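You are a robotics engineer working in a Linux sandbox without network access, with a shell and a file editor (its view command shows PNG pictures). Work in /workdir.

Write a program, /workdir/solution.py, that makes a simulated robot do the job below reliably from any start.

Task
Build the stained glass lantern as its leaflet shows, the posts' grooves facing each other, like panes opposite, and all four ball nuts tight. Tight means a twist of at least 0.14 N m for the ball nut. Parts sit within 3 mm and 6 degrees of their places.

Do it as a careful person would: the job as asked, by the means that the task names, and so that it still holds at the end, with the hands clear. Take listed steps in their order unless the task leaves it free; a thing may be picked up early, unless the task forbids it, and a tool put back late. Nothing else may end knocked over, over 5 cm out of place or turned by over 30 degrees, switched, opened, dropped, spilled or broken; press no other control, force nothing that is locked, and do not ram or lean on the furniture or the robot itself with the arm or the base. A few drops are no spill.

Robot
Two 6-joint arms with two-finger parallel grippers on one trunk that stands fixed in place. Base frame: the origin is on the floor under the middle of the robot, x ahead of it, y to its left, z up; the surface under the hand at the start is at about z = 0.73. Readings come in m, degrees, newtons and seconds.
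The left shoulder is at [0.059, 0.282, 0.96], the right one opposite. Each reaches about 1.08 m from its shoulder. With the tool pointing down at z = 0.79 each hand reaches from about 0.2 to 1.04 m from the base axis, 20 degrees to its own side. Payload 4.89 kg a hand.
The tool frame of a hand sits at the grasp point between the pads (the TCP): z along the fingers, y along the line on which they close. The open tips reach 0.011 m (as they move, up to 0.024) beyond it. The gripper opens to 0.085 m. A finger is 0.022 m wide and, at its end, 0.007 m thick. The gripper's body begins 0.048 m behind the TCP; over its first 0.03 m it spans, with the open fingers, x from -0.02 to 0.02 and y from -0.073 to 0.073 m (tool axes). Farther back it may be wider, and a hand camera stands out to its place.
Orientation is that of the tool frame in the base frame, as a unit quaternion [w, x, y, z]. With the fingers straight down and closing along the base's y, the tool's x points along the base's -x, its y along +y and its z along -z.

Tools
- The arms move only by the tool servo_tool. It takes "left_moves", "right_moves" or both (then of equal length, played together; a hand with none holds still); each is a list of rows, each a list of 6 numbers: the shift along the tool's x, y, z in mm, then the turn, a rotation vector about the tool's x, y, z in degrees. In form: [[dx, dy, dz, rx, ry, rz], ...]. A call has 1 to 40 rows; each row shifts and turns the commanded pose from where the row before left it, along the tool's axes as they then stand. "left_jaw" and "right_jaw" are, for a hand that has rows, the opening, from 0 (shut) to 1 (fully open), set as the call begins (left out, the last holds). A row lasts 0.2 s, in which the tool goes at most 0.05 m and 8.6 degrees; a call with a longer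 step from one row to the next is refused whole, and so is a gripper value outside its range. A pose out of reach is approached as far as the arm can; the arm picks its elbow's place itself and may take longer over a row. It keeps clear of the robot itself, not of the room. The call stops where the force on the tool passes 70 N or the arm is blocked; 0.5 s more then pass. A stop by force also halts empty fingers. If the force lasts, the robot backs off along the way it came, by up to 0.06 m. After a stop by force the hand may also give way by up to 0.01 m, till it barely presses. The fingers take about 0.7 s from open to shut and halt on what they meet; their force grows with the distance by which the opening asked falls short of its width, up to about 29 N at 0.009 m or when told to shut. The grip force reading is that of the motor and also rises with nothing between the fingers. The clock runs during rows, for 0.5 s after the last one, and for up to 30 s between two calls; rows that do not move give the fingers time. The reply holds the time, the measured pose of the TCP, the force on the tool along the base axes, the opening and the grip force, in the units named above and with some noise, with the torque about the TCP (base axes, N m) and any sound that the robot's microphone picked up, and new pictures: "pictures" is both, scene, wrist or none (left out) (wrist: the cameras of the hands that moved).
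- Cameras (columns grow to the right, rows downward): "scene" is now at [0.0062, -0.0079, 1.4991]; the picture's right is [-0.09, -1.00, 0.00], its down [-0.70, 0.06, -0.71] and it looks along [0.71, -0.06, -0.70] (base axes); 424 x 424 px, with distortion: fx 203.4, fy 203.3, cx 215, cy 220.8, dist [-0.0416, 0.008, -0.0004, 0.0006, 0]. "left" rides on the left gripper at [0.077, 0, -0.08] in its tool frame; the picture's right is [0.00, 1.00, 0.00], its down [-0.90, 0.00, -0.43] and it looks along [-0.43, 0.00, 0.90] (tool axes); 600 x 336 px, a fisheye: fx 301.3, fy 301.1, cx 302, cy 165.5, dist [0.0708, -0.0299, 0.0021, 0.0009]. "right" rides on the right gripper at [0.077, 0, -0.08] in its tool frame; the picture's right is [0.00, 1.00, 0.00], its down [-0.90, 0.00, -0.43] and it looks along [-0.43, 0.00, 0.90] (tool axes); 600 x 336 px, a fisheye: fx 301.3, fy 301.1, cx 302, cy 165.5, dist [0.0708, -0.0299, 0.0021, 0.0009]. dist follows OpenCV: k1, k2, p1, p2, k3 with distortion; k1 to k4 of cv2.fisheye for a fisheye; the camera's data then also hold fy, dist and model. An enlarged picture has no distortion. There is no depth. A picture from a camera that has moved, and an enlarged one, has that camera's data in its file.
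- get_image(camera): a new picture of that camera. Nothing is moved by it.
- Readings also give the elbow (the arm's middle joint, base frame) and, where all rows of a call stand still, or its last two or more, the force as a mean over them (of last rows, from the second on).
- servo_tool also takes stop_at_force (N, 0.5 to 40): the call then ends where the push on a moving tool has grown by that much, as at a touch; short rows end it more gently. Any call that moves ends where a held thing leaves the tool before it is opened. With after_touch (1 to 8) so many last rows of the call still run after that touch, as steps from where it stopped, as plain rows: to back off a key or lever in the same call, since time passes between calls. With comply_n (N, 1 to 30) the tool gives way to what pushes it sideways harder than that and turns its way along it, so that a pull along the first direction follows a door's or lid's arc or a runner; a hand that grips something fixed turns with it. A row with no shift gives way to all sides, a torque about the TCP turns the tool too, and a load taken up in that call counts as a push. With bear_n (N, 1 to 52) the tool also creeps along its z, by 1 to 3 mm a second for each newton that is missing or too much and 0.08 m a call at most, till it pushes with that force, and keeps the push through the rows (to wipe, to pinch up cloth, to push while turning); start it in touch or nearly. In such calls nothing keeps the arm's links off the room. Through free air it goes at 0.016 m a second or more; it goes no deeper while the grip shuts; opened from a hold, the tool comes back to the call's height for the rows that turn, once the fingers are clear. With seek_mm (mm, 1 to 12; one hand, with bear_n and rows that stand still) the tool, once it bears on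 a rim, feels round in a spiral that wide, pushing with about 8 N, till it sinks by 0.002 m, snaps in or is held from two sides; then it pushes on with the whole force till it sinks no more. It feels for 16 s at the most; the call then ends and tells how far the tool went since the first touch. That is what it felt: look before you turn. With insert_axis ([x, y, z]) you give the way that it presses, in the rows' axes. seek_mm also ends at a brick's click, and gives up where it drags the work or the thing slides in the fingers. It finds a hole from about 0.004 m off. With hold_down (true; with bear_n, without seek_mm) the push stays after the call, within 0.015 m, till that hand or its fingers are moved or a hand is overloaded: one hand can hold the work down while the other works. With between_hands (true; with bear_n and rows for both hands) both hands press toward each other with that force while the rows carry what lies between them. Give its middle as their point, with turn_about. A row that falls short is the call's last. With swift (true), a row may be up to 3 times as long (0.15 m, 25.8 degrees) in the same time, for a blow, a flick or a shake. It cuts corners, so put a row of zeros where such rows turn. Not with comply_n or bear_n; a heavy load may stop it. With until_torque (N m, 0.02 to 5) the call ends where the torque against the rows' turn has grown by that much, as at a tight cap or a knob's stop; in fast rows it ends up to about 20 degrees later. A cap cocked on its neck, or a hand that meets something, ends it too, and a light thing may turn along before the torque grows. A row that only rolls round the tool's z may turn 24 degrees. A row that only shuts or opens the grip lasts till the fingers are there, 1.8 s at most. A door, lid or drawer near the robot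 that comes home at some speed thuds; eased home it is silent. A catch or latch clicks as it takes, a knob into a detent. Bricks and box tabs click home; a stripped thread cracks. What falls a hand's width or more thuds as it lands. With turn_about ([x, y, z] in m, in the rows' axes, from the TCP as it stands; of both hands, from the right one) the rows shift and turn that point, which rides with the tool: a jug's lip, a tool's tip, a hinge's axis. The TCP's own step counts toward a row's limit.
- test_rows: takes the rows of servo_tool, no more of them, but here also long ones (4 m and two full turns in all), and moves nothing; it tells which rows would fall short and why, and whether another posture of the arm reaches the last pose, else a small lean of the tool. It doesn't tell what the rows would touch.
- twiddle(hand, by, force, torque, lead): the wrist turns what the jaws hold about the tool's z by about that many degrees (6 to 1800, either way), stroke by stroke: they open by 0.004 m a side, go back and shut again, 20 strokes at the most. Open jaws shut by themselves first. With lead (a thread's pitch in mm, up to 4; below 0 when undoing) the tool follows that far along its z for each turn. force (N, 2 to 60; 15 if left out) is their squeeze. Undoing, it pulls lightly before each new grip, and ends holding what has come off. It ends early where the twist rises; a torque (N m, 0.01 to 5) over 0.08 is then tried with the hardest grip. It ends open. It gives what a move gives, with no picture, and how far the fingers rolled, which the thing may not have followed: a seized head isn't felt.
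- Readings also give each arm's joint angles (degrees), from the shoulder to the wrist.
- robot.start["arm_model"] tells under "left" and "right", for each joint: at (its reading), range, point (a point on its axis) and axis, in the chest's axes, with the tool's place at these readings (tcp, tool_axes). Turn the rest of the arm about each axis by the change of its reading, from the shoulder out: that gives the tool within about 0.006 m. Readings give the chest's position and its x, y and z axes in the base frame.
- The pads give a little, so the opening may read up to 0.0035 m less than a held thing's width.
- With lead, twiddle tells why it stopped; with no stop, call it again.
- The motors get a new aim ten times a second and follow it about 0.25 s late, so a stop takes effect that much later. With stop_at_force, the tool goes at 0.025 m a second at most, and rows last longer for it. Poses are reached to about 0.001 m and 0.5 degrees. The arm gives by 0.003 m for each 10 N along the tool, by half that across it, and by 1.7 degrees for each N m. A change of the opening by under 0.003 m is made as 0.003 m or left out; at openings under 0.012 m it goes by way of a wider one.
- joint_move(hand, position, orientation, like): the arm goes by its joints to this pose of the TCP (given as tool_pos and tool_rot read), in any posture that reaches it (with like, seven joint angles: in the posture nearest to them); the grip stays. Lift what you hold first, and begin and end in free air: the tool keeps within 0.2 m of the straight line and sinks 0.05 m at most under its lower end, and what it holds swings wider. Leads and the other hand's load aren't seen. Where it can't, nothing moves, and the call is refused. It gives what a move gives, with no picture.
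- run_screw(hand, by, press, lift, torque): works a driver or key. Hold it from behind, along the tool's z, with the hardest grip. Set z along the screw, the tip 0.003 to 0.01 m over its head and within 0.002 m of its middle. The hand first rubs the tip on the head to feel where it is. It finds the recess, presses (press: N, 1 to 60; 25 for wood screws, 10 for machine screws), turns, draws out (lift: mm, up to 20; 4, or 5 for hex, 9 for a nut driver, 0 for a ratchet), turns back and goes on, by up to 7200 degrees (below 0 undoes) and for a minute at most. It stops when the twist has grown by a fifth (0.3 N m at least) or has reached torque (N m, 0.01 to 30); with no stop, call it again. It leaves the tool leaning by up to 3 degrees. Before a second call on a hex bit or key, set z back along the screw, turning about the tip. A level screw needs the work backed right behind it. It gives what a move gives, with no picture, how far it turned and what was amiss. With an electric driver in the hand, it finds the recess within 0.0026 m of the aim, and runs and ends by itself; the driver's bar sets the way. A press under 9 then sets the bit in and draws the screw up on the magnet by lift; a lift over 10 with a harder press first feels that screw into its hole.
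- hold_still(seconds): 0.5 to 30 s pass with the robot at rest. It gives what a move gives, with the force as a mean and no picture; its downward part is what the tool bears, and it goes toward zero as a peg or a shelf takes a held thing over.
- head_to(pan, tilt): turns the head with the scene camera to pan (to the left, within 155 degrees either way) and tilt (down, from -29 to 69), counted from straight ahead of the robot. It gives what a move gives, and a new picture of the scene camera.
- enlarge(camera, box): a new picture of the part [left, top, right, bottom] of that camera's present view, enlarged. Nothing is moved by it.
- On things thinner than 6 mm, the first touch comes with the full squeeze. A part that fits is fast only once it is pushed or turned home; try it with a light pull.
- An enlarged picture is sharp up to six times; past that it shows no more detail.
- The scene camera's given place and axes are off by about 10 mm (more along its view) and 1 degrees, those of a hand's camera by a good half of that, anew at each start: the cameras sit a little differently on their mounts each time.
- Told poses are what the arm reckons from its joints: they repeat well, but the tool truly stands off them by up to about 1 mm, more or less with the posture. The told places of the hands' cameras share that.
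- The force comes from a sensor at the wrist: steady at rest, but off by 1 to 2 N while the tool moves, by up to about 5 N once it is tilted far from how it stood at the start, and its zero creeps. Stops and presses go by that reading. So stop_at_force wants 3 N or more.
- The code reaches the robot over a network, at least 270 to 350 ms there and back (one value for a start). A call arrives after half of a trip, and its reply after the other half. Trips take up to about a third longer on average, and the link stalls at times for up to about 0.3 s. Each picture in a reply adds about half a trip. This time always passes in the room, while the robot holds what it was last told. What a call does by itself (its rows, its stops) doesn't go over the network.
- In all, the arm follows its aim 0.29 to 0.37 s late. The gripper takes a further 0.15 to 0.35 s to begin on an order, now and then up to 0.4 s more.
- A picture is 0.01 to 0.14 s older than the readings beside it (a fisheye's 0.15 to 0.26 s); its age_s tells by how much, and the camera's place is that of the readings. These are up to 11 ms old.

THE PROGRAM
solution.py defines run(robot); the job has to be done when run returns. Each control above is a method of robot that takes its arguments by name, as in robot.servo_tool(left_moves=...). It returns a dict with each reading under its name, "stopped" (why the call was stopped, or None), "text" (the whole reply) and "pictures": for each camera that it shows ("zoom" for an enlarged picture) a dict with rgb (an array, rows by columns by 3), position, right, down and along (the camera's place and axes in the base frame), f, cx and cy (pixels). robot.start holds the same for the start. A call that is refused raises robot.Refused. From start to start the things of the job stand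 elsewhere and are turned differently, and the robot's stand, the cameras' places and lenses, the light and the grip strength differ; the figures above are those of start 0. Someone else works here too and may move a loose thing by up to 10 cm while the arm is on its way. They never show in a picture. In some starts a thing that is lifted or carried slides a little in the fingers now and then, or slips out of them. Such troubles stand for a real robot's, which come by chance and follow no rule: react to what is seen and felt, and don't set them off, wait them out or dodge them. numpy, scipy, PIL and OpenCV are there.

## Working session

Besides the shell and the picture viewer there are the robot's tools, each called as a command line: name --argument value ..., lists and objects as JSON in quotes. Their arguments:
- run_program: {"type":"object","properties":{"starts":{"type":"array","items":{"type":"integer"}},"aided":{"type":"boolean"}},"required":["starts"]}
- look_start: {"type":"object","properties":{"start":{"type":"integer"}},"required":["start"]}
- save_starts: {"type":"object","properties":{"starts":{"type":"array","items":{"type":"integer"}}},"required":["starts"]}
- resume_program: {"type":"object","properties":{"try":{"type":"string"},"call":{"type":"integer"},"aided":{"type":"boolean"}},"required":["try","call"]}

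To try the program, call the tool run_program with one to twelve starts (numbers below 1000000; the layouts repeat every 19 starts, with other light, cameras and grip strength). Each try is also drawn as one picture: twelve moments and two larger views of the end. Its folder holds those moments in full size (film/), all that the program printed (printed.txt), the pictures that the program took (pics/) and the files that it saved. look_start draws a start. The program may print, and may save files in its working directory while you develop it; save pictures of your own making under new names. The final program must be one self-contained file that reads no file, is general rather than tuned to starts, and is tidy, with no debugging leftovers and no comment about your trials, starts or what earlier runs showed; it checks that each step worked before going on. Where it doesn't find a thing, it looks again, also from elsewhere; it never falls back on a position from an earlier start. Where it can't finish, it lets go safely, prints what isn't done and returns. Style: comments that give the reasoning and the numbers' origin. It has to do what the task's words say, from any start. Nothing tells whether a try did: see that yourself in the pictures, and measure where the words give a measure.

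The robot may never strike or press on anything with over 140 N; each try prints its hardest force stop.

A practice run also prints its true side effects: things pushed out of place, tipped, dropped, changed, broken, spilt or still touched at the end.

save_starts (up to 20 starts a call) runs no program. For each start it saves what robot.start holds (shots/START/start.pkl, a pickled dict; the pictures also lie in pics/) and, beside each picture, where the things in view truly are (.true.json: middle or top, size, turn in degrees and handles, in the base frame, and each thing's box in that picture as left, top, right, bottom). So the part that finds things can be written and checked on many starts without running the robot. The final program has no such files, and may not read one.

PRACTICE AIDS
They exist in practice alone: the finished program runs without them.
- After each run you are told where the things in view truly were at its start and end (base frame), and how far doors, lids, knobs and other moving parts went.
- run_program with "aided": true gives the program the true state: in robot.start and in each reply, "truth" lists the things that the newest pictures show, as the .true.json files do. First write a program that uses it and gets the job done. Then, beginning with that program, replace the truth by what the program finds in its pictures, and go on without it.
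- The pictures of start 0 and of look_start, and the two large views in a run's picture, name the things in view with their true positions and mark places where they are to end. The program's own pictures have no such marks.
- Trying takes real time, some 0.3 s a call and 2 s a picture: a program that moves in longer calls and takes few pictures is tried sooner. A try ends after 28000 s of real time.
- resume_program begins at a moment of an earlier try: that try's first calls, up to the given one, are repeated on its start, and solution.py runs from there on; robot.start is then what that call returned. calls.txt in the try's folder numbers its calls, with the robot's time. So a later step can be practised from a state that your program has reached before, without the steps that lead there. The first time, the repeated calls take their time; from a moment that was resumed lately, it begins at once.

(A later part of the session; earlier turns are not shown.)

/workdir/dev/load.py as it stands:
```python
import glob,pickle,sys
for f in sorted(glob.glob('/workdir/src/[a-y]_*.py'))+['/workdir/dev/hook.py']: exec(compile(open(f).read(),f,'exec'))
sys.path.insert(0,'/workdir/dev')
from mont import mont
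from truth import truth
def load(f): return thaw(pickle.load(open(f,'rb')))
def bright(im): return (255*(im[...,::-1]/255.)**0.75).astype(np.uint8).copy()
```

```bash
cd /workdir; cat src/g_kinds.py
```

```text
# ---------------------------------------------------------------- the parts, and how to hold them

# The pose is the tool's, in the part's frame. Fingers that stop short of it by spare still get a hold.
Grasp = namedtuple('Grasp', 'pose width cost spare', defaults=(0, 4))


def round_boxes(radius, height):
    """Three boxes that together hold a cylinder closely."""
    return [(-a * radius, a * radius, -b * radius, b * radius, 0, height) for a, b in ((1, 0.45), (0.8, 0.8), (0.45, 1))]


def diameters(height, width, depth, step=15):
    return [(Z * height, rot(Z * yaw) @ Y, width, depth) for yaw in range(0, 180, step)]


class Kind:
    """What is known of one kind of part.

    boxes: its bulk. skin: the part of its surface that shows the colour by which it is found.
    pinches: (middle, axis, width, depth): where the fingers can shut on it, and how far past that middle
    their tips may go. Those at the first one's height serve to build it in, with the tips at the height tips.
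    rocks: from this tilt it falls back upright; that is well short of where its weight stands over its edge.
    lies: the other tilts at which it can be laid down.
    """

    def __init__(self, shape, boxes, pinches, tips, rocks=0, skin=None, gap=14.0, middle=None, lies=(90, 180)):
        self.shape, self.boxes, self.pinches, self.skin, self.gap = shape, boxes, pinches, skin or shape, gap
        self.rocks, self.tilts = rocks, [*range(0, rocks + 1, 8), *lies]
        self.middle = Z * (middle or (self.skin.vertices[:, 2].max() + self.skin.vertices[:, 2].min()) / 2)
        self.grasps = [Grasp(hand_pose((*place[:2], tips + tip_z(width)), heading(axis) + turn), width)
                       for place, axis, width, _ in pinches if place[2] == pinches[0][0][2] for turn in (-90, 90)]
        self.balls = np.vstack([self.fill(np.reshape(b, (3, 2))) for b in boxes])
        self.bulk = join(box(*b).blind() for b in boxes)

    @staticmethod
    def fill(bounds):
        radius = min(np.ptp(bounds, axis=1).min() / 2, 10)
        lines = [np.linspace(a + radius, b - radius, int((b - a - 2 * radius) / 16 + 1.99)) for a, b in bounds]
        return np.array([(x, y, z, radius) for x in lines[0] for y in lines[1] for z in lines[2]])

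    def wide(self, width):
        return min(width + self.gap, 85)


KINDS = {
    # The base is only slid, by the square part of a rod.
    'base': Kind(BASE, [(-66, 66, -66, 66, 0, PLATE)]
                 + [(x * ROD_AT - 3.5, x * ROD_AT + 3.5, y * ROD_AT - 3.5, y * ROD_AT + 3.5, 0, ROD_TOP) for x, y in CORNERS],
                 [(np.array([x * ROD_AT, y * ROD_AT, 115]), axis, 6.9, 12) for x, y in CORNERS for axis in (X, Y)], 103),
    # The tips have to end above the ring that takes the dish, and above the dish that takes the light.
    'dish': Kind(DISH, round_boxes(23, 11.3), diameters(5.6, 46.2, 12), 4.5, 72),
    'light': Kind(LIGHT, round_boxes(19, 16), diameters(7.2, 38.2, 12), 7.5, 64, lathe([(19.1, 14.5), (0, 14.5)])),
    'post': Kind(POST, [(-10, 10, -10, 10, 0, POST_H)], diameters(POST_H - 16, 20, 9, 90), POST_H - 27, gap=10, lies=[90]),
    # A pane that lies flat can only be taken by its edges.
    'pane': Kind(PANE, [(-PANE_W / 2, PANE_W / 2, -2, 2, 0, PANE_H)],
                 [(Z * (PANE_H - 16), Y, PANE_T, 12), *((Z * z, X, PANE_W, 4) for z in (20, PANE_H / 2, PANE_H - 20))],
                 PANE_H - 28, rocks=-1, lies=[90]),
    'frame': Kind(FRAME, [(-59, 59, -59, -31, 0, FRAME_H), (-59, 59, 31, 59, 0, FRAME_H), (-59, -31, -31, 31, 0, FRAME_H),
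                          (31, 59, -31, 31, 0, FRAME_H)],
                  [(45 * s * axis + 4 * Z, axis, 28, 4) for axis in (X, Y) for s in (-1, 1)], 0.8, 48),
    # A nut that has rolled against something can still be taken by its ends.
    'nut': Kind(NUT, round_boxes(10, 12) + [(-6, 6, -6, 6, 12, 25)], diameters(7, 20, 9, 10) + [(Z * 12.5, Z, 25, 9)],
                2.0, 32, middle=8),
    'roof': Kind(ROOF, [(-35, 35, -35, 35, 0, 12), (-22, 22, -22, 22, 12, 24), (-10, 10, -10, 10, 24, 52)],
                 diameters(46, 17.9, 9) + diameters(7.3, 70.1, 7, 90), 37, 48, lathe([(31, 8.7), (8, 32)], 4)),
}


class Part:
    def __init__(self, kind, name):
        self.type, self.kind, self.name = kind, KINDS[kind], name
        self.pose = None        # where it is, or was last seen
        self.lost = False       # it has left the fingers, and has not been looked for since
        self.astray = False     # it has fallen or was moved, so it may lie in any way
        self.tried = []         # places where it seemed to lie, since it was last measured
        self.missed = []        # tool poses at which the fingers did not get hold of it
        self.held = None        # its pose in the tool frame, while it is in a hand
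        self.taken = None       # the same, as it was when the fingers shut or when it last slid
        self.width = None       # of the pinch in which it is held
        self.seat = None        # its pose in the frame of the base, once it is built in
        self.slot = None        # of a pane, its pose on the board
        self.colours = None     # of a pane, as it stood there

    def grasp(self):
        return Grasp(inv(self.held), self.width)

    def outline(self, T=None, margin=0.0):
        """Corners of its boxes in the base frame."""
        corners = [(x, y, z) for b in np.array(self.kind.boxes) + margin * np.array([-1, 1] * 3)
                   for x in b[:2] for y in b[2:4] for z in b[4:]]
        return apply(self.pose if T is None else T, corners)


def levelled(T, kind, axis=None):
    """The pose turned about the part's middle till one of its axes, the steepest if none is named, is vertical."""
    up = max([*T[:3, :3].T, *-T[:3, :3].T], key=lambda a: a[2]) if axis is None else T[:3, :3] @ axis
    R = rot(unit(np.cross(up, Z)) * np.degrees(np.arccos(min(up[2], 1)))) @ T[:3, :3]
    return pose(apply(T, kind.middle) - R @ kind.middle, R)


def overturned(T, kind):
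    return T @ shift(z=kind.shape.vertices[:, 2].max()) @ spin(X, 180)


def lowest(T, balls):
    return (apply(T, balls[:, :3])[:, 2] - balls[:, 3]).min()


def landings(kind, grasp):
    """(tilt, pose over a table at z = 0) in which a part that is held like this can be set down, the best first.
    Those past kind.rocks leave it lying."""
    balls = moved_balls(grasp.pose, hand_balls(round(grasp.width)))
    fingers = balls[:, 3] < 4
    body = np.vstack([np.c_[kind.shape.vertices, np.zeros(len(kind.shape.vertices))], balls[fingers]])
    rest = np.vstack([balls[~fingers], moved_balls(grasp.pose, np.array([(0, 0, -Arm.HAND, 76)]))])
    if abs(grasp.pose[2, 1]) > 0.5:         # held by its ends
        options = [(90, hand_pose((0, 0, 0), 0) @ inv(grasp.pose))]
    else:
        options = [(tilt, spin(grasp.pose[:3, 1], sign * tilt)) for tilt in kind.tilts for sign in (1, -1)[:1 + (0 < tilt < 180)]]
    for tilt, T in options:
        T = shift(z=0.7 - lowest(T, body)) @ T
        if lowest(T, rest) > 3 and (T @ grasp.pose)[2, 2] < -0.05:
            yield tilt, T


def leaning_grasps(part):
    """Grasps of a part however it lies, with the hand at any lean. The finger tips go as low as the ground
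    lets them or, at a cost, stay higher to clear a board's edge."""
    ground = apply(part.pose, part.kind.shape.vertices)[:, 2].min() + (-0.3 if part.type == 'pane' else 0.7)
    for place, axis, width, depth in part.kind.pinches:
        middle, axis = apply(part.pose, place), part.pose[:3, :3] @ axis
        for y in (axis, -axis) if abs(axis[2]) < 0.5 else ():
            x = unit(np.cross(Z, y))
            for lean in (-33, -22, -11, 0, 11, 22, 33, 45):
                # The more the hand leans, the nearer the lower corner of its pads comes to the middle.
                side, down = np.sign(lean) * PAD, np.cross(x, y)
                T = (pose(middle, np.c_[x, y, down]) @ shift(-side * (1 - abs(lean) / 45), 0, depth)
                     @ spin(Y, lean) @ shift(side, 0, -tip_z(width)))
                rise = max(ground - min(lowest(T, hand_balls(round(w))) for w in (width, part.kind.wide(width))), 0) / -down[2]
                for back in [rise] + [depth - left for left in (3, 1) if depth - left > rise + 1]:
                    if back < depth - 0.5:
                        yield Grasp(inv(part.pose) @ shift(*-back * down) @ T, width,
                                    abs(lean) / 12 + 8 * abs(y[2]) + 3 * max(back - depth + 4, 0), min(depth - back + 0.5, 5))


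# ---------------------------------------------------------------- measuring a part in close pictures

def in_colour(picture, material):
    """The picture with nothing in it but how much each pixel looks like the material."""
    out = copy(picture)
    out.plain = True
    out.logs = np.dstack([cv2.GaussianBlur(MATERIALS[material](*cv2.split(against_table(picture))), (0, 0), 2)] * 3)
    return out


def agreement(picture, shape):
    """For a picture from in_colour: its share inside the shape's outline less that in a band round it."""
    mask = silhouette(picture, apply(inv(picture.camera), shape.vertices), shape.faces)
    side = int(np.sqrt(mask.sum()) / 6) * 2 + 1
    free = silhouette(picture, apply(inv(picture.hand.mount), picture.own.vertices), picture.own.faces) == 0
    inside, band = free & (mask > 0), free & (cv2.dilate(mask, np.ones((side, side), np.uint8)) > mask)
    share = picture.logs[::2, ::2, 0]
    return float(share[inside].mean() - share[band].mean()) if inside.any() and band.any() else 0.0


def crossing(pictures, points):
    """The point nearest to the rays from each camera through its point."""
    across = [np.eye(3) - np.outer(*[unit(point - at(p.camera))] * 2) for p, point in zip(pictures, points)]
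    return np.linalg.lstsq(sum(across), sum(A @ point for A, point in zip(across, points)), rcond=None)[0]


def attitudes(part, yaw):
    """The ways in which a small part may lie: flat, or tilted on a board's edge; a nut mostly on its side."""
    tilts = {'nut': [(90, 20), (110, 20), (68, 30), (20, 60), (180, 360)], 'frame': [(10, 90)]}.get(part.type, [(18, 45)])
    if part.astray and part.type != 'nut':
        tilts += [(8, 90), (35, 30), (55, 30)] + [(tilt, 20) for tilt in (90, 115, 140) if part.type in ('dish', 'light', 'roof')]
    level = rot(Z * yaw) @ (rot(Y * 90) @ rot(Z * 90) if part.type in ('post', 'pane') else np.eye(3))
    return [level] + [rot(rot(Z * (yaw + way)) @ Y * tilt) @ level for tilt, step in tilts for way in range(0, 360, step)]


def measure_small(part, pictures, others, room):
    """Pose of a low part from pictures that show it near where it is expected, and how sure that is."""
    material, heights, pattern, size, yaws = LOOKS[part.type]
    near, kind, points, reach = apply(part.pose, part.kind.middle), part.kind, [], 40 if part.astray else 22
    for picture in pictures:
        view = Overview([picture], near, size + reach, 1.0)
        found = [s for s in view.spots(material, [near[2] - TABLE], pattern, size, yaws, 0.3) if norm(s[1:3] - near[:2]) < reach]
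        if not found:
            return part.pose, 0.0
        points.append(np.r_[found[0][1:3], near[2]])
    middle = crossing(pictures, points)
    middle[2] = np.clip(middle[2], TABLE, near[2] + 2 * reach - 32)
    plain = [in_colour(p, material) for p in pictures]

    def score(T):
        return min(agreement(p, kind.skin.placed(T)) for p in plain)

    def either_way(T):
        return [T] + [overturned(T, kind)] * (part.type == 'dish' and part.astray)

    def afloat(T):
        """What to take off for a pose in which the part would hang in the air or sink into something."""
        gap = room.gaps(np.c_[apply(T, kind.shape.vertices), np.zeros(len(kind.shape.vertices))], (part.name,)).min()
        return 0.02 * np.clip(abs(gap) - 2, 0, 8)
    guesses = [pose(middle - R @ kind.middle, R) for R in attitudes(part, found[0][3])]
    level, guesses = guesses[0], sorted(guesses, key=score, reverse=True)[:6]
    if part.type == 'nut':          # its outline is much the same end for end
        guesses += [T @ shift(z=19) @ spin(X, 180) for T in guesses[:2]]
    fits = [fit_pose(plain, kind.skin, T, (3, 3, 4, 10, 10, 10), (24, 12, 6), shift(*middle), others, 8)[0] for T in guesses]
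    if part.type == 'nut':          # polished brass has many edges of its own, so its colour counts as much
        fits = [fit_pose(pictures, NUT, T, (1, 1, 1, 3, 3, 3), (6, 4, 3), shift(*middle), others, 4) for T in fits]
        fits = [(T, (quality + score(T)) / 2) for T, quality in fits]
    else:
        guesses = [U for T in sorted(fits, key=score)[-3:] + [level] for U in either_way(T)]
        fits = [fit_pose(pictures, kind.shape, T, (2, 2, 3, 6, 6, 4), (16, 8, 4, 3), shift(*middle), others) for T in guesses]
    T, quality = max(fits, key=lambda r: r[1] - afloat(r[0]))
    if part.type == 'nut':
        return levelled(T, kind) if tilt_of(T) < 8 else T, quality
    # What lies nearly flat most likely lies quite flat, on the table or on a board. A round part's outline hardly tells its tilt.
    levels = [levelled(T, kind)] if np.abs(T[2, :3]).max() > 0.985 else []
    levels += either_way(shift(*apply(T, kind.middle) - kind.middle)) if part.type in ('dish', 'light') else []
    table, free = pictures[0].hand.table, 0.05 if part.type == 'pane' else 1
    # A pane's leads look a little short, which a fit would make up for by sinking it into the table.
    fits = [f for f in fits if not levels or apply(f[0], kind.shape.vertices)[:, 2].min() > table - 2]
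    for level, ground in product(levels, (table, table + BOARD)):
        guess = shift(z=ground - apply(level, kind.shape.vertices)[:, 2].min()) @ level
        T, quality = fit_pose(pictures, kind.shape, guess, (2, 2, 0.7 * free, 0.3 * free, 0.3 * free, 2), (16, 8, 4, 3),
                              shift(*middle), others)
        fits.append((T, quality * 1.08))
    T, quality = max(fits, key=lambda r: r[1] - afloat(r[0]))
    if part.type == 'dish' and abs(T[2, 2]) > 0.5:      # only the edge of its hollow tells which way up it lies
        T = T if T[2, 2] > 0 else overturned(T, kind)
        if part.astray and max(fit_pose([p], HOLLOW, T, [0.3] * 6, (3, 3))[1] for p in pictures) < 0.35:
            T = overturned(T, kind)
    return T, quality


def measure_post(part, pictures, others):
    """A standing post: its four turns differ by the notches in its top."""
    top = Shape(POST.vertices, POST.faces, POST.edges[(POST.vertices[POST.edges[:, :2], 2] > 1).all(1)])
    bar = lathe([(10, 0), (10, POST_H), (0, POST_H)], 4) + lathe([(3.85, POST_H - 0.1), (3.85, POST_H)], 4)
    guess = part.pose
    if part.astray:
        plain = [in_colour(p, 'beech') for p in pictures]
        guess = max((flat((*at(part.pose)[:2] + (x, y), pictures[0].hand.table + z), yaw)
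                     for x in range(-14, 15, 4) for y in range(-14, 15, 4) for z in (0, BOARD) for yaw in range(0, 90, 18)),
                    key=lambda T: sum(agreement(p, bar.placed(T)) for p in plain))
    T = max((fit_pose(pictures, bar, shift(x, y) @ guess, (3, 3, 1, 0.3, 0.3, 5), (24, 12, 6), others=others, spacing=8)
             for x, y in [(0, 0), (3, 0), (-3, 0), (0, 3), (0, -3)]), key=lambda r: r[1])[0]
    T = max((fit_pose(pictures, top, T @ spin(Z, k), (0.3, 0.3, 0.5, 0.01, 0.01, 1), (4, 3), spacing=3)
             for k in range(0, 360, 90)), key=lambda r: r[1])[0]
    return fit_pose(pictures, POST, T, (0.5, 0.5, 1, 0.3, 0.3, 1), (6, 4, 3), others=others)


def measure_pane(part, pictures, others):
    """A pane in its slot, where it leans to one side or the other. One that fell may stand on the rails against its neighbour."""
    def best(guesses):
        return max((fit_pose(pictures, PANE, part.pose @ T, (3, 3, 1, 2, 0.3, 2), (20, 10, 5, 3), part.pose, others)
                    for T in guesses), key=lambda r: r[1])
    found = best(shift(x, y) @ spin(X, lean) for lean in (-2, 2) for x in (-3, 3) for y in (-5, 0, 5))
    if found[1] > 0.65:
        return found
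    return max(found, best(shift(0, y, z) @ spin(X, lean) for lean in (-26, -18, -10, 0, 10, 18, 26)
                           for y in (-10, -3, 3, 10) for z in (0, 14)), key=lambda r: r[1])


def colours(part, pictures, others):
    """The tints of a pane's glass on a 5 mm grid, with NaN where no picture shows it well."""
    grid = np.array([[(x, 0, PANE_H / 2 + z) for z in range(-45, 46, 5)] for x in range(-30, 31, 5)])
    face, out = apply(part.pose, grid.reshape(-1, 3)), np.full((grid.size // 3, 2), np.nan)
    for picture in pictures:
        if abs(unit(at(picture.camera) - face.mean(0)) @ part.pose[:3, 1]) > 0.12:
            view = inv(picture.camera)
            uv = picture.project(face)
            seen = picture.holds(uv) & ~hidden(apply(view, face), (picture.cover() + others).placed(view))
            out[seen] = against_table(picture)[tuple(uv[seen, ::-1].astype(int).T)][:, :2]
    return out.reshape(*grid.shape[:2], 2)


def follow(part, picture, guess, spread, axes=None, others=None):
    """Pose of a part near a guess from one picture, and how sure that is."""
    picture = copy(picture)
    picture.plain = part.type == 'nut'
    return fit_pose([picture], part.kind.shape, guess, spread, (20, 10, 5, 3), axes, others)


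def lead_end(along, across, step):
    """For a patch in which a lead runs down the rows, from its two slopes: how much each spot looks like the
    middle of the lead's round end. Its sides have to lead up to there unbroken, and not go on."""
    def edges(slope, places):
        strength = np.linalg.norm(slope, axis=2)
        kernel = np.zeros((2 * int(12 / step) + 1, 2 * int(r / step + 1) + 1), np.float32)
        kernel[tuple((np.round(np.array(places) / step).astype(int) + np.array(kernel.shape) // 2).T)] = 1
        return cv2.filter2D(strength / (strength + 0.15), -1, kernel / kernel.sum())
    r = PANE_T / 2
    inside, beyond = np.arange(-12, 0, step), np.arange(r, 2 * r, step)
    cap = [edges(along * c + across * s, [(r * c, r * s)]) for c, s in (rot(Z * a)[:2, 0] for a in range(-50, 51, 25))]
    return (np.mean(cap, axis=0) + edges(across, [(a, b) for a in inside for b in (-r, r)])
            - edges(across, [(a, b) for a in beyond for b in (-r, r)]) - 2 * edges(along, [(a, 0) for a in inside]))


def measure_edge_on(part, picture):
    """A pane that is held by its faces is only a line to the camera. Three marks on that line tell how it has
    slid and turned: its two ends, and the glint on the top corner, 1.4 mm short of that corner's middle."""
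    r, step = PANE_T / 2, 0.2
    corners = apply(part.taken, [(s * (PANE_W / 2 - r), 0, z) for s in (-1, 1) for z in (r, PANE_H - r)])
    steps, sides, pads = np.arange(-34, 16, step), np.arange(-4, 4.1, step), shift(z=tip_z(PANE_T) - 6)
    slopes, offsets, margins = [], [], []
    for which, sign, glint in ((X + Z, 1, False), (X - Z, 1, True), (-X - Z, -1, False)):
        corner = max(corners, key=lambda c: c @ which)
        way = sign * unit(np.cross(Y, corner - at(picture.hand.mount)))
        uv = picture.project(apply(picture.tool, corner + steps[:, None, None] * way + sides[:, None] * Y))
        patch = cv2.remap(picture.logs, *uv.T.reshape(2, len(steps), -1).astype(np.float32), cv2.INTER_LINEAR,
                          borderMode=cv2.BORDER_REPLICATE)
        along, across = np.gradient(patch, step, axis=(0, 1))
        if glint:
            score = cv2.blur(-along[..., 2], (9, 5))[:, np.abs(sides) < 0.7].max(1)
        else:
            score = lead_end(along, across, step)[:, np.abs(sides) < 1.5].max(1)
        score[steps < (-22 if sign < 0 else -12)] = -1
        best = steps[score.argmax()]
        margins.append(score.max() - score[np.abs(steps - best) > 2.5].max())
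        offsets.append(best - (1.4 if glint else 0.3))
        slopes.append((way[0], way[2], np.radians(way @ np.cross(Y, corner - at(pads)))))
    # Each mark is good to 0.3 mm and the pose at the grasp to 1 mm and 1 degree, unless the pane has slid out.
    J = np.array(slopes)
    for slide in (1, 10):
        x, z, turn = np.linalg.solve(J.T @ J + np.diag([0.3, 0.3 / slide, 0.3]) ** 2, J.T @ offsets)
        if z < 2:
            break
    pads = picture.tool @ pads
    T = pads @ shift(x, 0, z) @ spin(Y, turn) @ inv(pads) @ picture.tool @ part.taken
    return inv(picture.tool) @ follow(part, picture, T, (0, 0.5, 0, 0.2, 0, 0.4), pads)[0], min(margins[0], margins[2]) + 0.1


def measure_held(part, picture):
    """Pose of a part in the tool frame. Between the flat pads it can only slide along x and z and turn about y."""
    if part.width == PANE_T:
        return measure_edge_on(part, picture)

    def attempt(x, z, turn, spread):
        return follow(part, picture, pads @ shift(x, 0, z) @ spin(Y, turn) @ inv(pads) @ picture.tool @ part.taken, spread, pads)
    pads = picture.tool @ shift(z=tip_z(part.width) - 6)
    may_turn = part.type != 'nut'           # its outline hardly shows a turn, and its glints feign one
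    T, quality = attempt(0, 0, 0, (1, 0.7, 0.7, 0.3, 0.5 + 0.5 * may_turn, 0.4))
    if quality < 0.75:
        slid = max((attempt(x, z, turn, (3, 0.7, 3, 0.5, 0.5 + 4.5 * may_turn, 0.7))
                    for x in (-4, 0, 4) for z in (0, 5) for turn in {-8 * may_turn, 0, 8 * may_turn}), key=lambda r: r[1])
        if slid[1] > max(quality + 0.1, 0.5):
            T, quality = slid
            part.taken = inv(picture.tool) @ T
    return inv(picture.tool) @ T, quality
```

```bash
cd /workdir; cat src/h_scene.py; cat dev/q18.py
```

```text
# ---------------------------------------------------------------- knowing the table

class Bench:
    """The two hands, the parts, and where everything is."""

    def __init__(self, robot):
        self.robot, self.room = robot, Room()
        self.left, self.right = Hand(robot, 'left', self.room), Hand(robot, 'right', self.room)
        self.left.other, self.right.other = self.right, self.left
        self.active = self.left
        self.base, self.dish, self.light, self.frame, self.roof = (
            Part(kind, kind) for kind in ('base', 'dish', 'light', 'frame', 'roof'))
        self.posts, self.panes, self.nuts = ([Part(kind, f'{kind} {n}') for n in (1, 2, 3, 4)] for kind in ('post', 'pane', 'nut'))
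        self.parts = [self.base, self.dish, self.light, *self.posts, *self.panes, self.frame, *self.nuts, self.roof]
        self.overview = self.rack = None
        self.back = self.side = None        # x and y of the two walls

    def use(self, hand):
        """Only one arm is over the table at a time."""
        if self.active is not hand:
            self.active.park()
            self.active = hand
        return hand

    def lay(self, part, T):
        """Notes where a part is. What is built in goes along with the base."""
        part.pose = T
        self.room.put(part.name, T, part.kind.boxes)
        for other in self.parts if part is self.base else ():
            if other.seat is not None:
                self.lay(other, T @ other.seat)

    def around(self, part, reach=170):
        """The bulk of the other parts near this one, which may hide some of it."""
        return join([NOTHING] + [p.kind.bulk.placed(p.pose) for p in self.parts
                                 if p is not part and p.pose is not None and p.held is None and p.seat is None
                                 and norm(at(p.pose) - at(part.pose)) < reach])

    def lantern(self):
        """The base and what is built in, in the base's frame. Glass and polished brass only hide things."""
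        shapes = [BASE]
        for part in self.parts:
            if part.seat is not None:
                shapes.append((part.kind.shape if part.type in ('dish', 'post', 'frame') else part.kind.bulk).placed(part.seat))
        return join(shapes)

    # ---- the first look

    def scan(self, hand, y, rows=((930, 25), (650, 10), (370, 0))):
        """Pictures of a strip of the table, 750 mm wide, from a height that clears all but the walls."""
        pictures = []
        for x, slant in rows:
            views = [hand.viewpoint(np.array([x, y, TABLE]), 430 / np.cos(np.radians(slant + more)), yaw, slant + more)
                     for yaw, more in ((0, 0), (0, -12), (-90, 0), (90, 0), (180, 15))]
            view = next((T for T in views if self.use(hand).route(T, 85)), None)
            if view is not None:
                hand.travel(view, 85)
                pictures += [hand.picture([left, 0, left + 220, 220]) for left in (85, 295)]
        if not pictures:
            raise Trouble(f'the {hand.side} hand has no place to look from')
        hand.wood = table_tint(pictures) if hand.wood is None else hand.wood
        return pictures

    def survey(self):
        self.left.park()
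        self.active = self.right
        pictures = self.scan(self.right, -290)
        pictures += self.scan(self.left, 140)
        self.note_room(Overview(pictures), 15)
        if not self.spot(self.base, self.tidy(Overview(pictures))):
            self.search(self.left, self.base)
        # Nothing else is known yet, so the hands keep above the height of the tallest part.
        self.room.put('unknown', shift(z=TABLE), [(200, 1200, -800, 800, 0, 165)])
        for hand in (self.left, self.right):
            self.calibrate(self.use(hand))
        self.room.remove('unknown')
        self.room.put_table(min(self.left.table, self.right.table) - 0.5)
        self.overview = Overview(pictures)
        self.note_room(self.overview, 3)
        view = self.tidy(Overview(pictures))
        self.note_rack(view)
        for part in (self.frame, self.roof, self.dish, self.light, *self.nuts):
            self.spot(part, self.tidy(view))
        self.note_tray()

    def note_room(self, view, margin):
        self.back, self.side, sheets = room_limits(view)
        self.room.put('walls', np.eye(4), [(self.back - margin, 2000, -1500, 1500, 0, 2000),
                                           (-500, 2000, -1500, self.side + margin, 0, 2000)])
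        for n in range(3):
            self.room.remove(f'leaflet {n}')
        for n, (T, half) in enumerate(sheets[:3]):
            # A leaflet leans back from its foot, on a stand.
            self.room.put(f'leaflet {n}', T, [(LEAFLET_LEAN * z - margin, 250, -half - margin, half + margin, z, z + 80)
                                              for z in (0, 80, 160, 240)])

    def note_rack(self, view):
        for attempt in range(3):
            found = [s for s in view.spots(*LOOKS['rack'], least=0.35) if s[2] > self.base.pose[1, 3]]      # it stands on the left
            if found:
                break
            view = self.tidy(Overview(self.scan(self.left, (220, 60)[attempt % 2], ((800, 10), (600, 0), (420, 0)))))
        else:
            raise Trouble('the posts were not found')
        _, x, y, yaw = found[0]
        rack = flat((x, y, TABLE + BOARD), yaw)
        # The panes stand on that side of the posts on which their board goes on.
        board = view.layer('board', BOARD)[0]
        rack = max((rack, rack @ spin(Z, 180)), key=lambda T: board[np.linalg.norm(view.grid - apply(T, (60, 0, 0))[:2], axis=2) < 22].mean())
        self.lay_rack(rack)
        for post, peg in zip(self.posts, PEGS):
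            self.lay(post, rack @ shift(0, peg))
        # All that stands beyond the rack belongs to someone else.
        edge = apply(rack, [(x, y, 0) for x in RACK[0][:2] for y in RACK[0][2:4]])[:, 1].max()
        self.room.put('other kit', shift(z=TABLE), [(200, 1200, edge + 35, 900, 0, 160)])

    def lay_rack(self, T):
        self.rack = T
        self.room.put('rack', T, RACK)
        for pane, peg in zip(self.panes, PEGS):
            pane.slot = T @ shift(ROWS, peg)
            self.lay(pane, pane.slot)

    def refine_rack(self, post):
        """A post on its peg tells the board's place better than the overview did."""
        yaw = yaw_of(self.rack) + wrap(yaw_of(post.pose) - yaw_of(self.rack), 90)
        T = flat(at(post.pose), yaw) @ shift(0, -PEGS[self.posts.index(post)])
        if not post.astray and norm(at(T) - at(self.rack)) < 20:
            self.lay_rack(T)

    def note_tray(self):
        if self.frame.pose is not None:
            view = Overview(self.overview.pictures, at(self.frame.pose), 300, 2.0)
            for _, x, y, yaw in view.spots(*LOOKS['tray'], least=0.3)[:1]:
                seen = [p for p in view.pictures if p.hand is self.right]
                tray = fit_pose(seen, box(*TRAY), flat((x, y, self.right.table), yaw), (8, 8, 0.5, 0.1, 0.1, 3), (24, 12, 6, 4))[0]
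                tray = max((tray, tray @ spin(Z, 180)), key=lambda T: (inv(T) @ self.frame.pose)[0, 3])
                self.room.put('tray', tray, [TRAY] + TRAY_BARS)

    def calibrate(self, hand):
        """Finds how the camera sits on its hand: only the true mount makes all views of the base agree."""
        def scene(x):
            base = BASE.placed(self.base.pose @ nudge(x[6:]))
            return [(base + p.cover()).placed(inv(p.tool @ MOUNT @ nudge(x[:6]))) for p in pictures]
        for attempt in range(3):
            pictures = []
            for yaw, slant in ((0, 25), (60, 0), (130, 25), (0, -5), (-70, 25), (-140, 5)):
                hand.look(apply(self.base.pose, (0, 0, 50)), 290, yaw + 20 * attempt, slant, 30)
                pictures.append(hand.picture_of(self.base.outline(), 1.3))
            spread = (10, 10, 12, 0.6, 0.6, 0.6, 12, 12, 2, 0.2, 0.2, 4)
            x, quality = fit(pictures, scene, spread, (60, 40, 24, 12, 6, 3, 3), spacing=7)
            if np.sort(quality)[1] > 0.6:
                hand.mount = MOUNT @ nudge(x[:6])
                self.lay(self.base, self.base.pose @ nudge(x[6:]))
                hand.table = self.base.pose[2, 3]
                return
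            self.search(hand, self.base)
        raise Trouble(f'the {hand.side} camera could not be calibrated')

    # ---- finding one part

    def tidy(self, view, but=None):
        """Hides all in an overview that is known, except the boards and one part with what is built on it."""
        sought = [p.name for p in self.parts if p is but or but is self.base and p.seat is not None]
        for name, boxes in self.room.things.items():
            if name not in ('table', 'trunk', 'walls', 'tray', 'rack', 'unknown', *sought):
                view.hide(boxes)
        return view

    def spot(self, part, view, lift=0):
        """Looks for a part in an overview: on the table, or lifted by the lantern. Of several like it,
        it takes the one nearest to where it was; a place that has twice proved wrong is passed over."""
        looks = [look for look in LOOKS if look.endswith(part.type)]
        if part is self.base:           # what is built on it hides it more and more
            looks = ['base'] + ['posted base'] * any(p.seat is not None for p in self.posts) + ['framed base'] * (self.frame.seat is not None)
        found = [(*s, look) for look in looks for s in view.spots(LOOKS[look][0], np.add(LOOKS[look][1], lift), *LOOKS[look][2:])
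                 if NEAR_EDGE < s[1] < self.back and s[2] > self.side and sum(norm(s[1:3] - place) < 25 for place in part.tried) < 2
                 and (not lift or norm(s[1:3] - at(self.base.pose)[:2]) < 85)]
        found = [s for s in found if s[0] > 0.8 * max(found)[0]]
        if found:
            _, x, y, yaw, look = max(found) if part.pose is None else min(found, key=lambda s: norm(s[1:3] - at(part.pose)[:2]))
            part.tried.append(np.array([x, y]))
            if part is self.base or look == 'standing post':
                self.lay(part, flat((x, y, TABLE + lift), yaw if part.pose is None else yaw_of(part.pose) + wrap(yaw - yaw_of(part.pose), 90)))
            else:
                R = attitudes(part, yaw)[0]
                self.lay(part, pose((x, y, TABLE + lift + LOOKS[look][1][0]) - R @ part.kind.middle, R))
        return bool(found)

    def spot_near(self, hand, part, near, yaw):
        """Looks for a part round a place on the table, and on the lantern if that stands there."""
        try:
            hand.look(near, 400, yaw, 12, 85)
        except Blind:
            return False
        pictures = [hand.picture([left, 0, left + 300, 300]) for left in (60, 240)]
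        if self.spot(part, self.tidy(Overview(pictures, near, 260), part)):
            return True
        if part is self.base or norm(near - at(self.base.pose)) > 160:
            return False
        view = Overview(pictures, at(self.base.pose), 200)
        for other in self.parts:
            if other.seat is not None and other.type in ('nut', 'dish') and part.type == 'nut':
                view.hide(self.room.things[other.name])
        lifts = [NUT_Z - 10] * any(post.seat is not None for post in self.posts) + [PLATE]
        return any(self.spot(part, view, lift) for lift in lifts)

    def search(self, hand, part, attempt=0):
        """Looks for a part round where it was last seen, then over the whole table from other places."""
        part.astray, part.lost = True, False
        if part.pose is not None:
            near = apply(part.pose, part.kind.middle) * [1, 1, 0] + Z * TABLE
            if any(self.spot_near(hand, part, near, yaw - 70 * attempt) for yaw in (0, 100)):
                return
        for y in (-280, -60, 160):
            if self.spot(part, self.tidy(Overview(self.scan(hand, y, ((900, 20), (700, 0), (520, 0), (340, 0)))), part)):
                return
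        part.tried = []
        raise Trouble(f'the {part.name} was not found')

    def measure(self, hand, part, attempt):
        """Measures a part in two close views, a quarter turn apart; says whether it is where it was expected."""
        tall = tilt_of(part.pose) < {'post': 10, 'pane': 45}.get(part.type, 0)
        target = apply(part.pose, part.kind.middle + Z * 35 * tall)
        distance = {'base': 330, 'frame': 240, 'post': 240, 'pane': 240}.get(part.type, 200) + 40 * part.astray
        yaw = (yaw_of(part.pose) if part.type == 'pane' else hand.yaw()) + 40 * attempt
        pictures, slant = [], 30 if part.type == 'nut' else 20       # from above, a nut's two ends look alike
        for yaws in ((yaw, yaw + 180), (yaw - 90, yaw + 90)):
            hand.look(target, distance, min(yaws, key=lambda a: abs(wrap(a - hand.yaw() / 2))), slant, 85,
                      (part.name,), [p.camera for p in pictures])
            pictures.append(hand.picture_of(part.outline(margin=22 if part.astray else 10)))
        others = self.around(part)
        if part is self.base:
            T, quality = fit_pose(pictures, self.lantern(), part.pose, (10, 10, 1, 0.2, 0.2, 4), (60, 40, 24, 12, 6, 3),
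                                  others=others, spacing=7)
        elif tall:
            T, quality = (measure_post if part.type == 'post' else measure_pane)(part, pictures, others)
        else:
            T, quality = measure_small(part, pictures, others, self.room)
        if quality < 0.5:
            return False
        self.lay(part, T)
        if part.type == 'post':
            self.refine_rack(part)
        part.tried = []
        return part.type != 'pane' or self.read_pane(part, colours(part, pictures, others))

    def locate(self, hand, part):
        """Finds a loose part and measures it. Where this hand cannot look, the other one does."""
        last, placed = part.pose, not part.lost
        try:
            for attempt in range(5):
                if part.pose is None or part.lost or attempt > (part.type == 'pane'):
                    self.search(self.use(hand), part, attempt // 2)
                for eye in (hand, hand.other):
                    with suppress(Blind):
                        if self.measure(self.use(eye), part, attempt):
                            return self.use(hand)
                        break
            raise Trouble(f'the {part.name} was not recognised')
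        except Trouble:         # the next search is to begin where this one did
            part.pose = last
            self.room.put(part.name, last, part.kind.boxes if placed and last is not None else [])
            raise

    def read_pane(self, pane, seen):
        """Keeps the first good view of a pane's colours. Once it has fallen, they tell which pane it is and which end is its top."""
        pane.slot = pane.slot if pane.astray else pane.pose
        if np.isfinite(seen[..., 0]).sum() < 30:
            return pane.colours is not None and not pane.astray
        if pane.colours is None:
            pane.colours = seen
        elif pane.astray:
            known = [(p.colours, x, z) for p in self.panes if p.colours is not None for x in (1, -1) for z in (1, -1)]
            pane.colours, _, z = min(known, key=lambda k: np.ma.masked_invalid(np.abs(seen[::k[1], ::k[2]] - k[0])).mean() or 9)
            if z < 0:
                self.lay(pane, pane.pose @ shift(z=PANE_H) @ spin(Y, 180))
        return True
exec(open('/workdir/dev/load.py').read())
from multiprocessing import Pool
V=POST.vertices[POST.edges[:,:2]]
m=np.abs(V[...,:2]).min(2); M=np.abs(V[...,:2]).max(2)
G=Shape(POST.vertices,POST.faces,POST.edges[((m<3)&(M>5)).all(1)&(V[...,2].max(1)>1)])
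def ev(P,T,others):
    return np.array([[fit_pose([p],G,T@spin(Z,k),(0.3,0.3,0.5,.01,.01,.5),(4,3),others=others,spacing=3)[1] for p in P] for k in (0,90,180,270)])
def job(f):
    if '_m_' in f:
        part,P,others,*_=load(f)
        if tilt_of(part.pose)>10: return None
        T,q=measure_post(part,P,others)
        if q<0.5: return None
    else:
        part,p,guess,others=load(f); P=[p]
        T,q=fit_pose(P,POST,guess,(1,1,.3,.3,.3,.7),(20,10,5,3),others=others)
        if tilt_of(T)>10: return None
    E=ev(P,T,others).mean(1)
    return f[5:],q,E,E[0]-E[1:].max()
if __name__=='__main__':
  for pat in ('m_post','f_post'):
    fs=sorted(glob.glob('runs/02[2-5]_*/data/*_'+pat+'*'))
    with Pool(2) as p: R=[r for r in p.map(job,fs) if r]
    R.sort(key=lambda r:r[3]); print(pat,len(R),np.percentile([r[3] for r in R],[5,25,50,75]))
    for r in R[:8]: print(r[0],'%.2f'%r[1],r[2])
```

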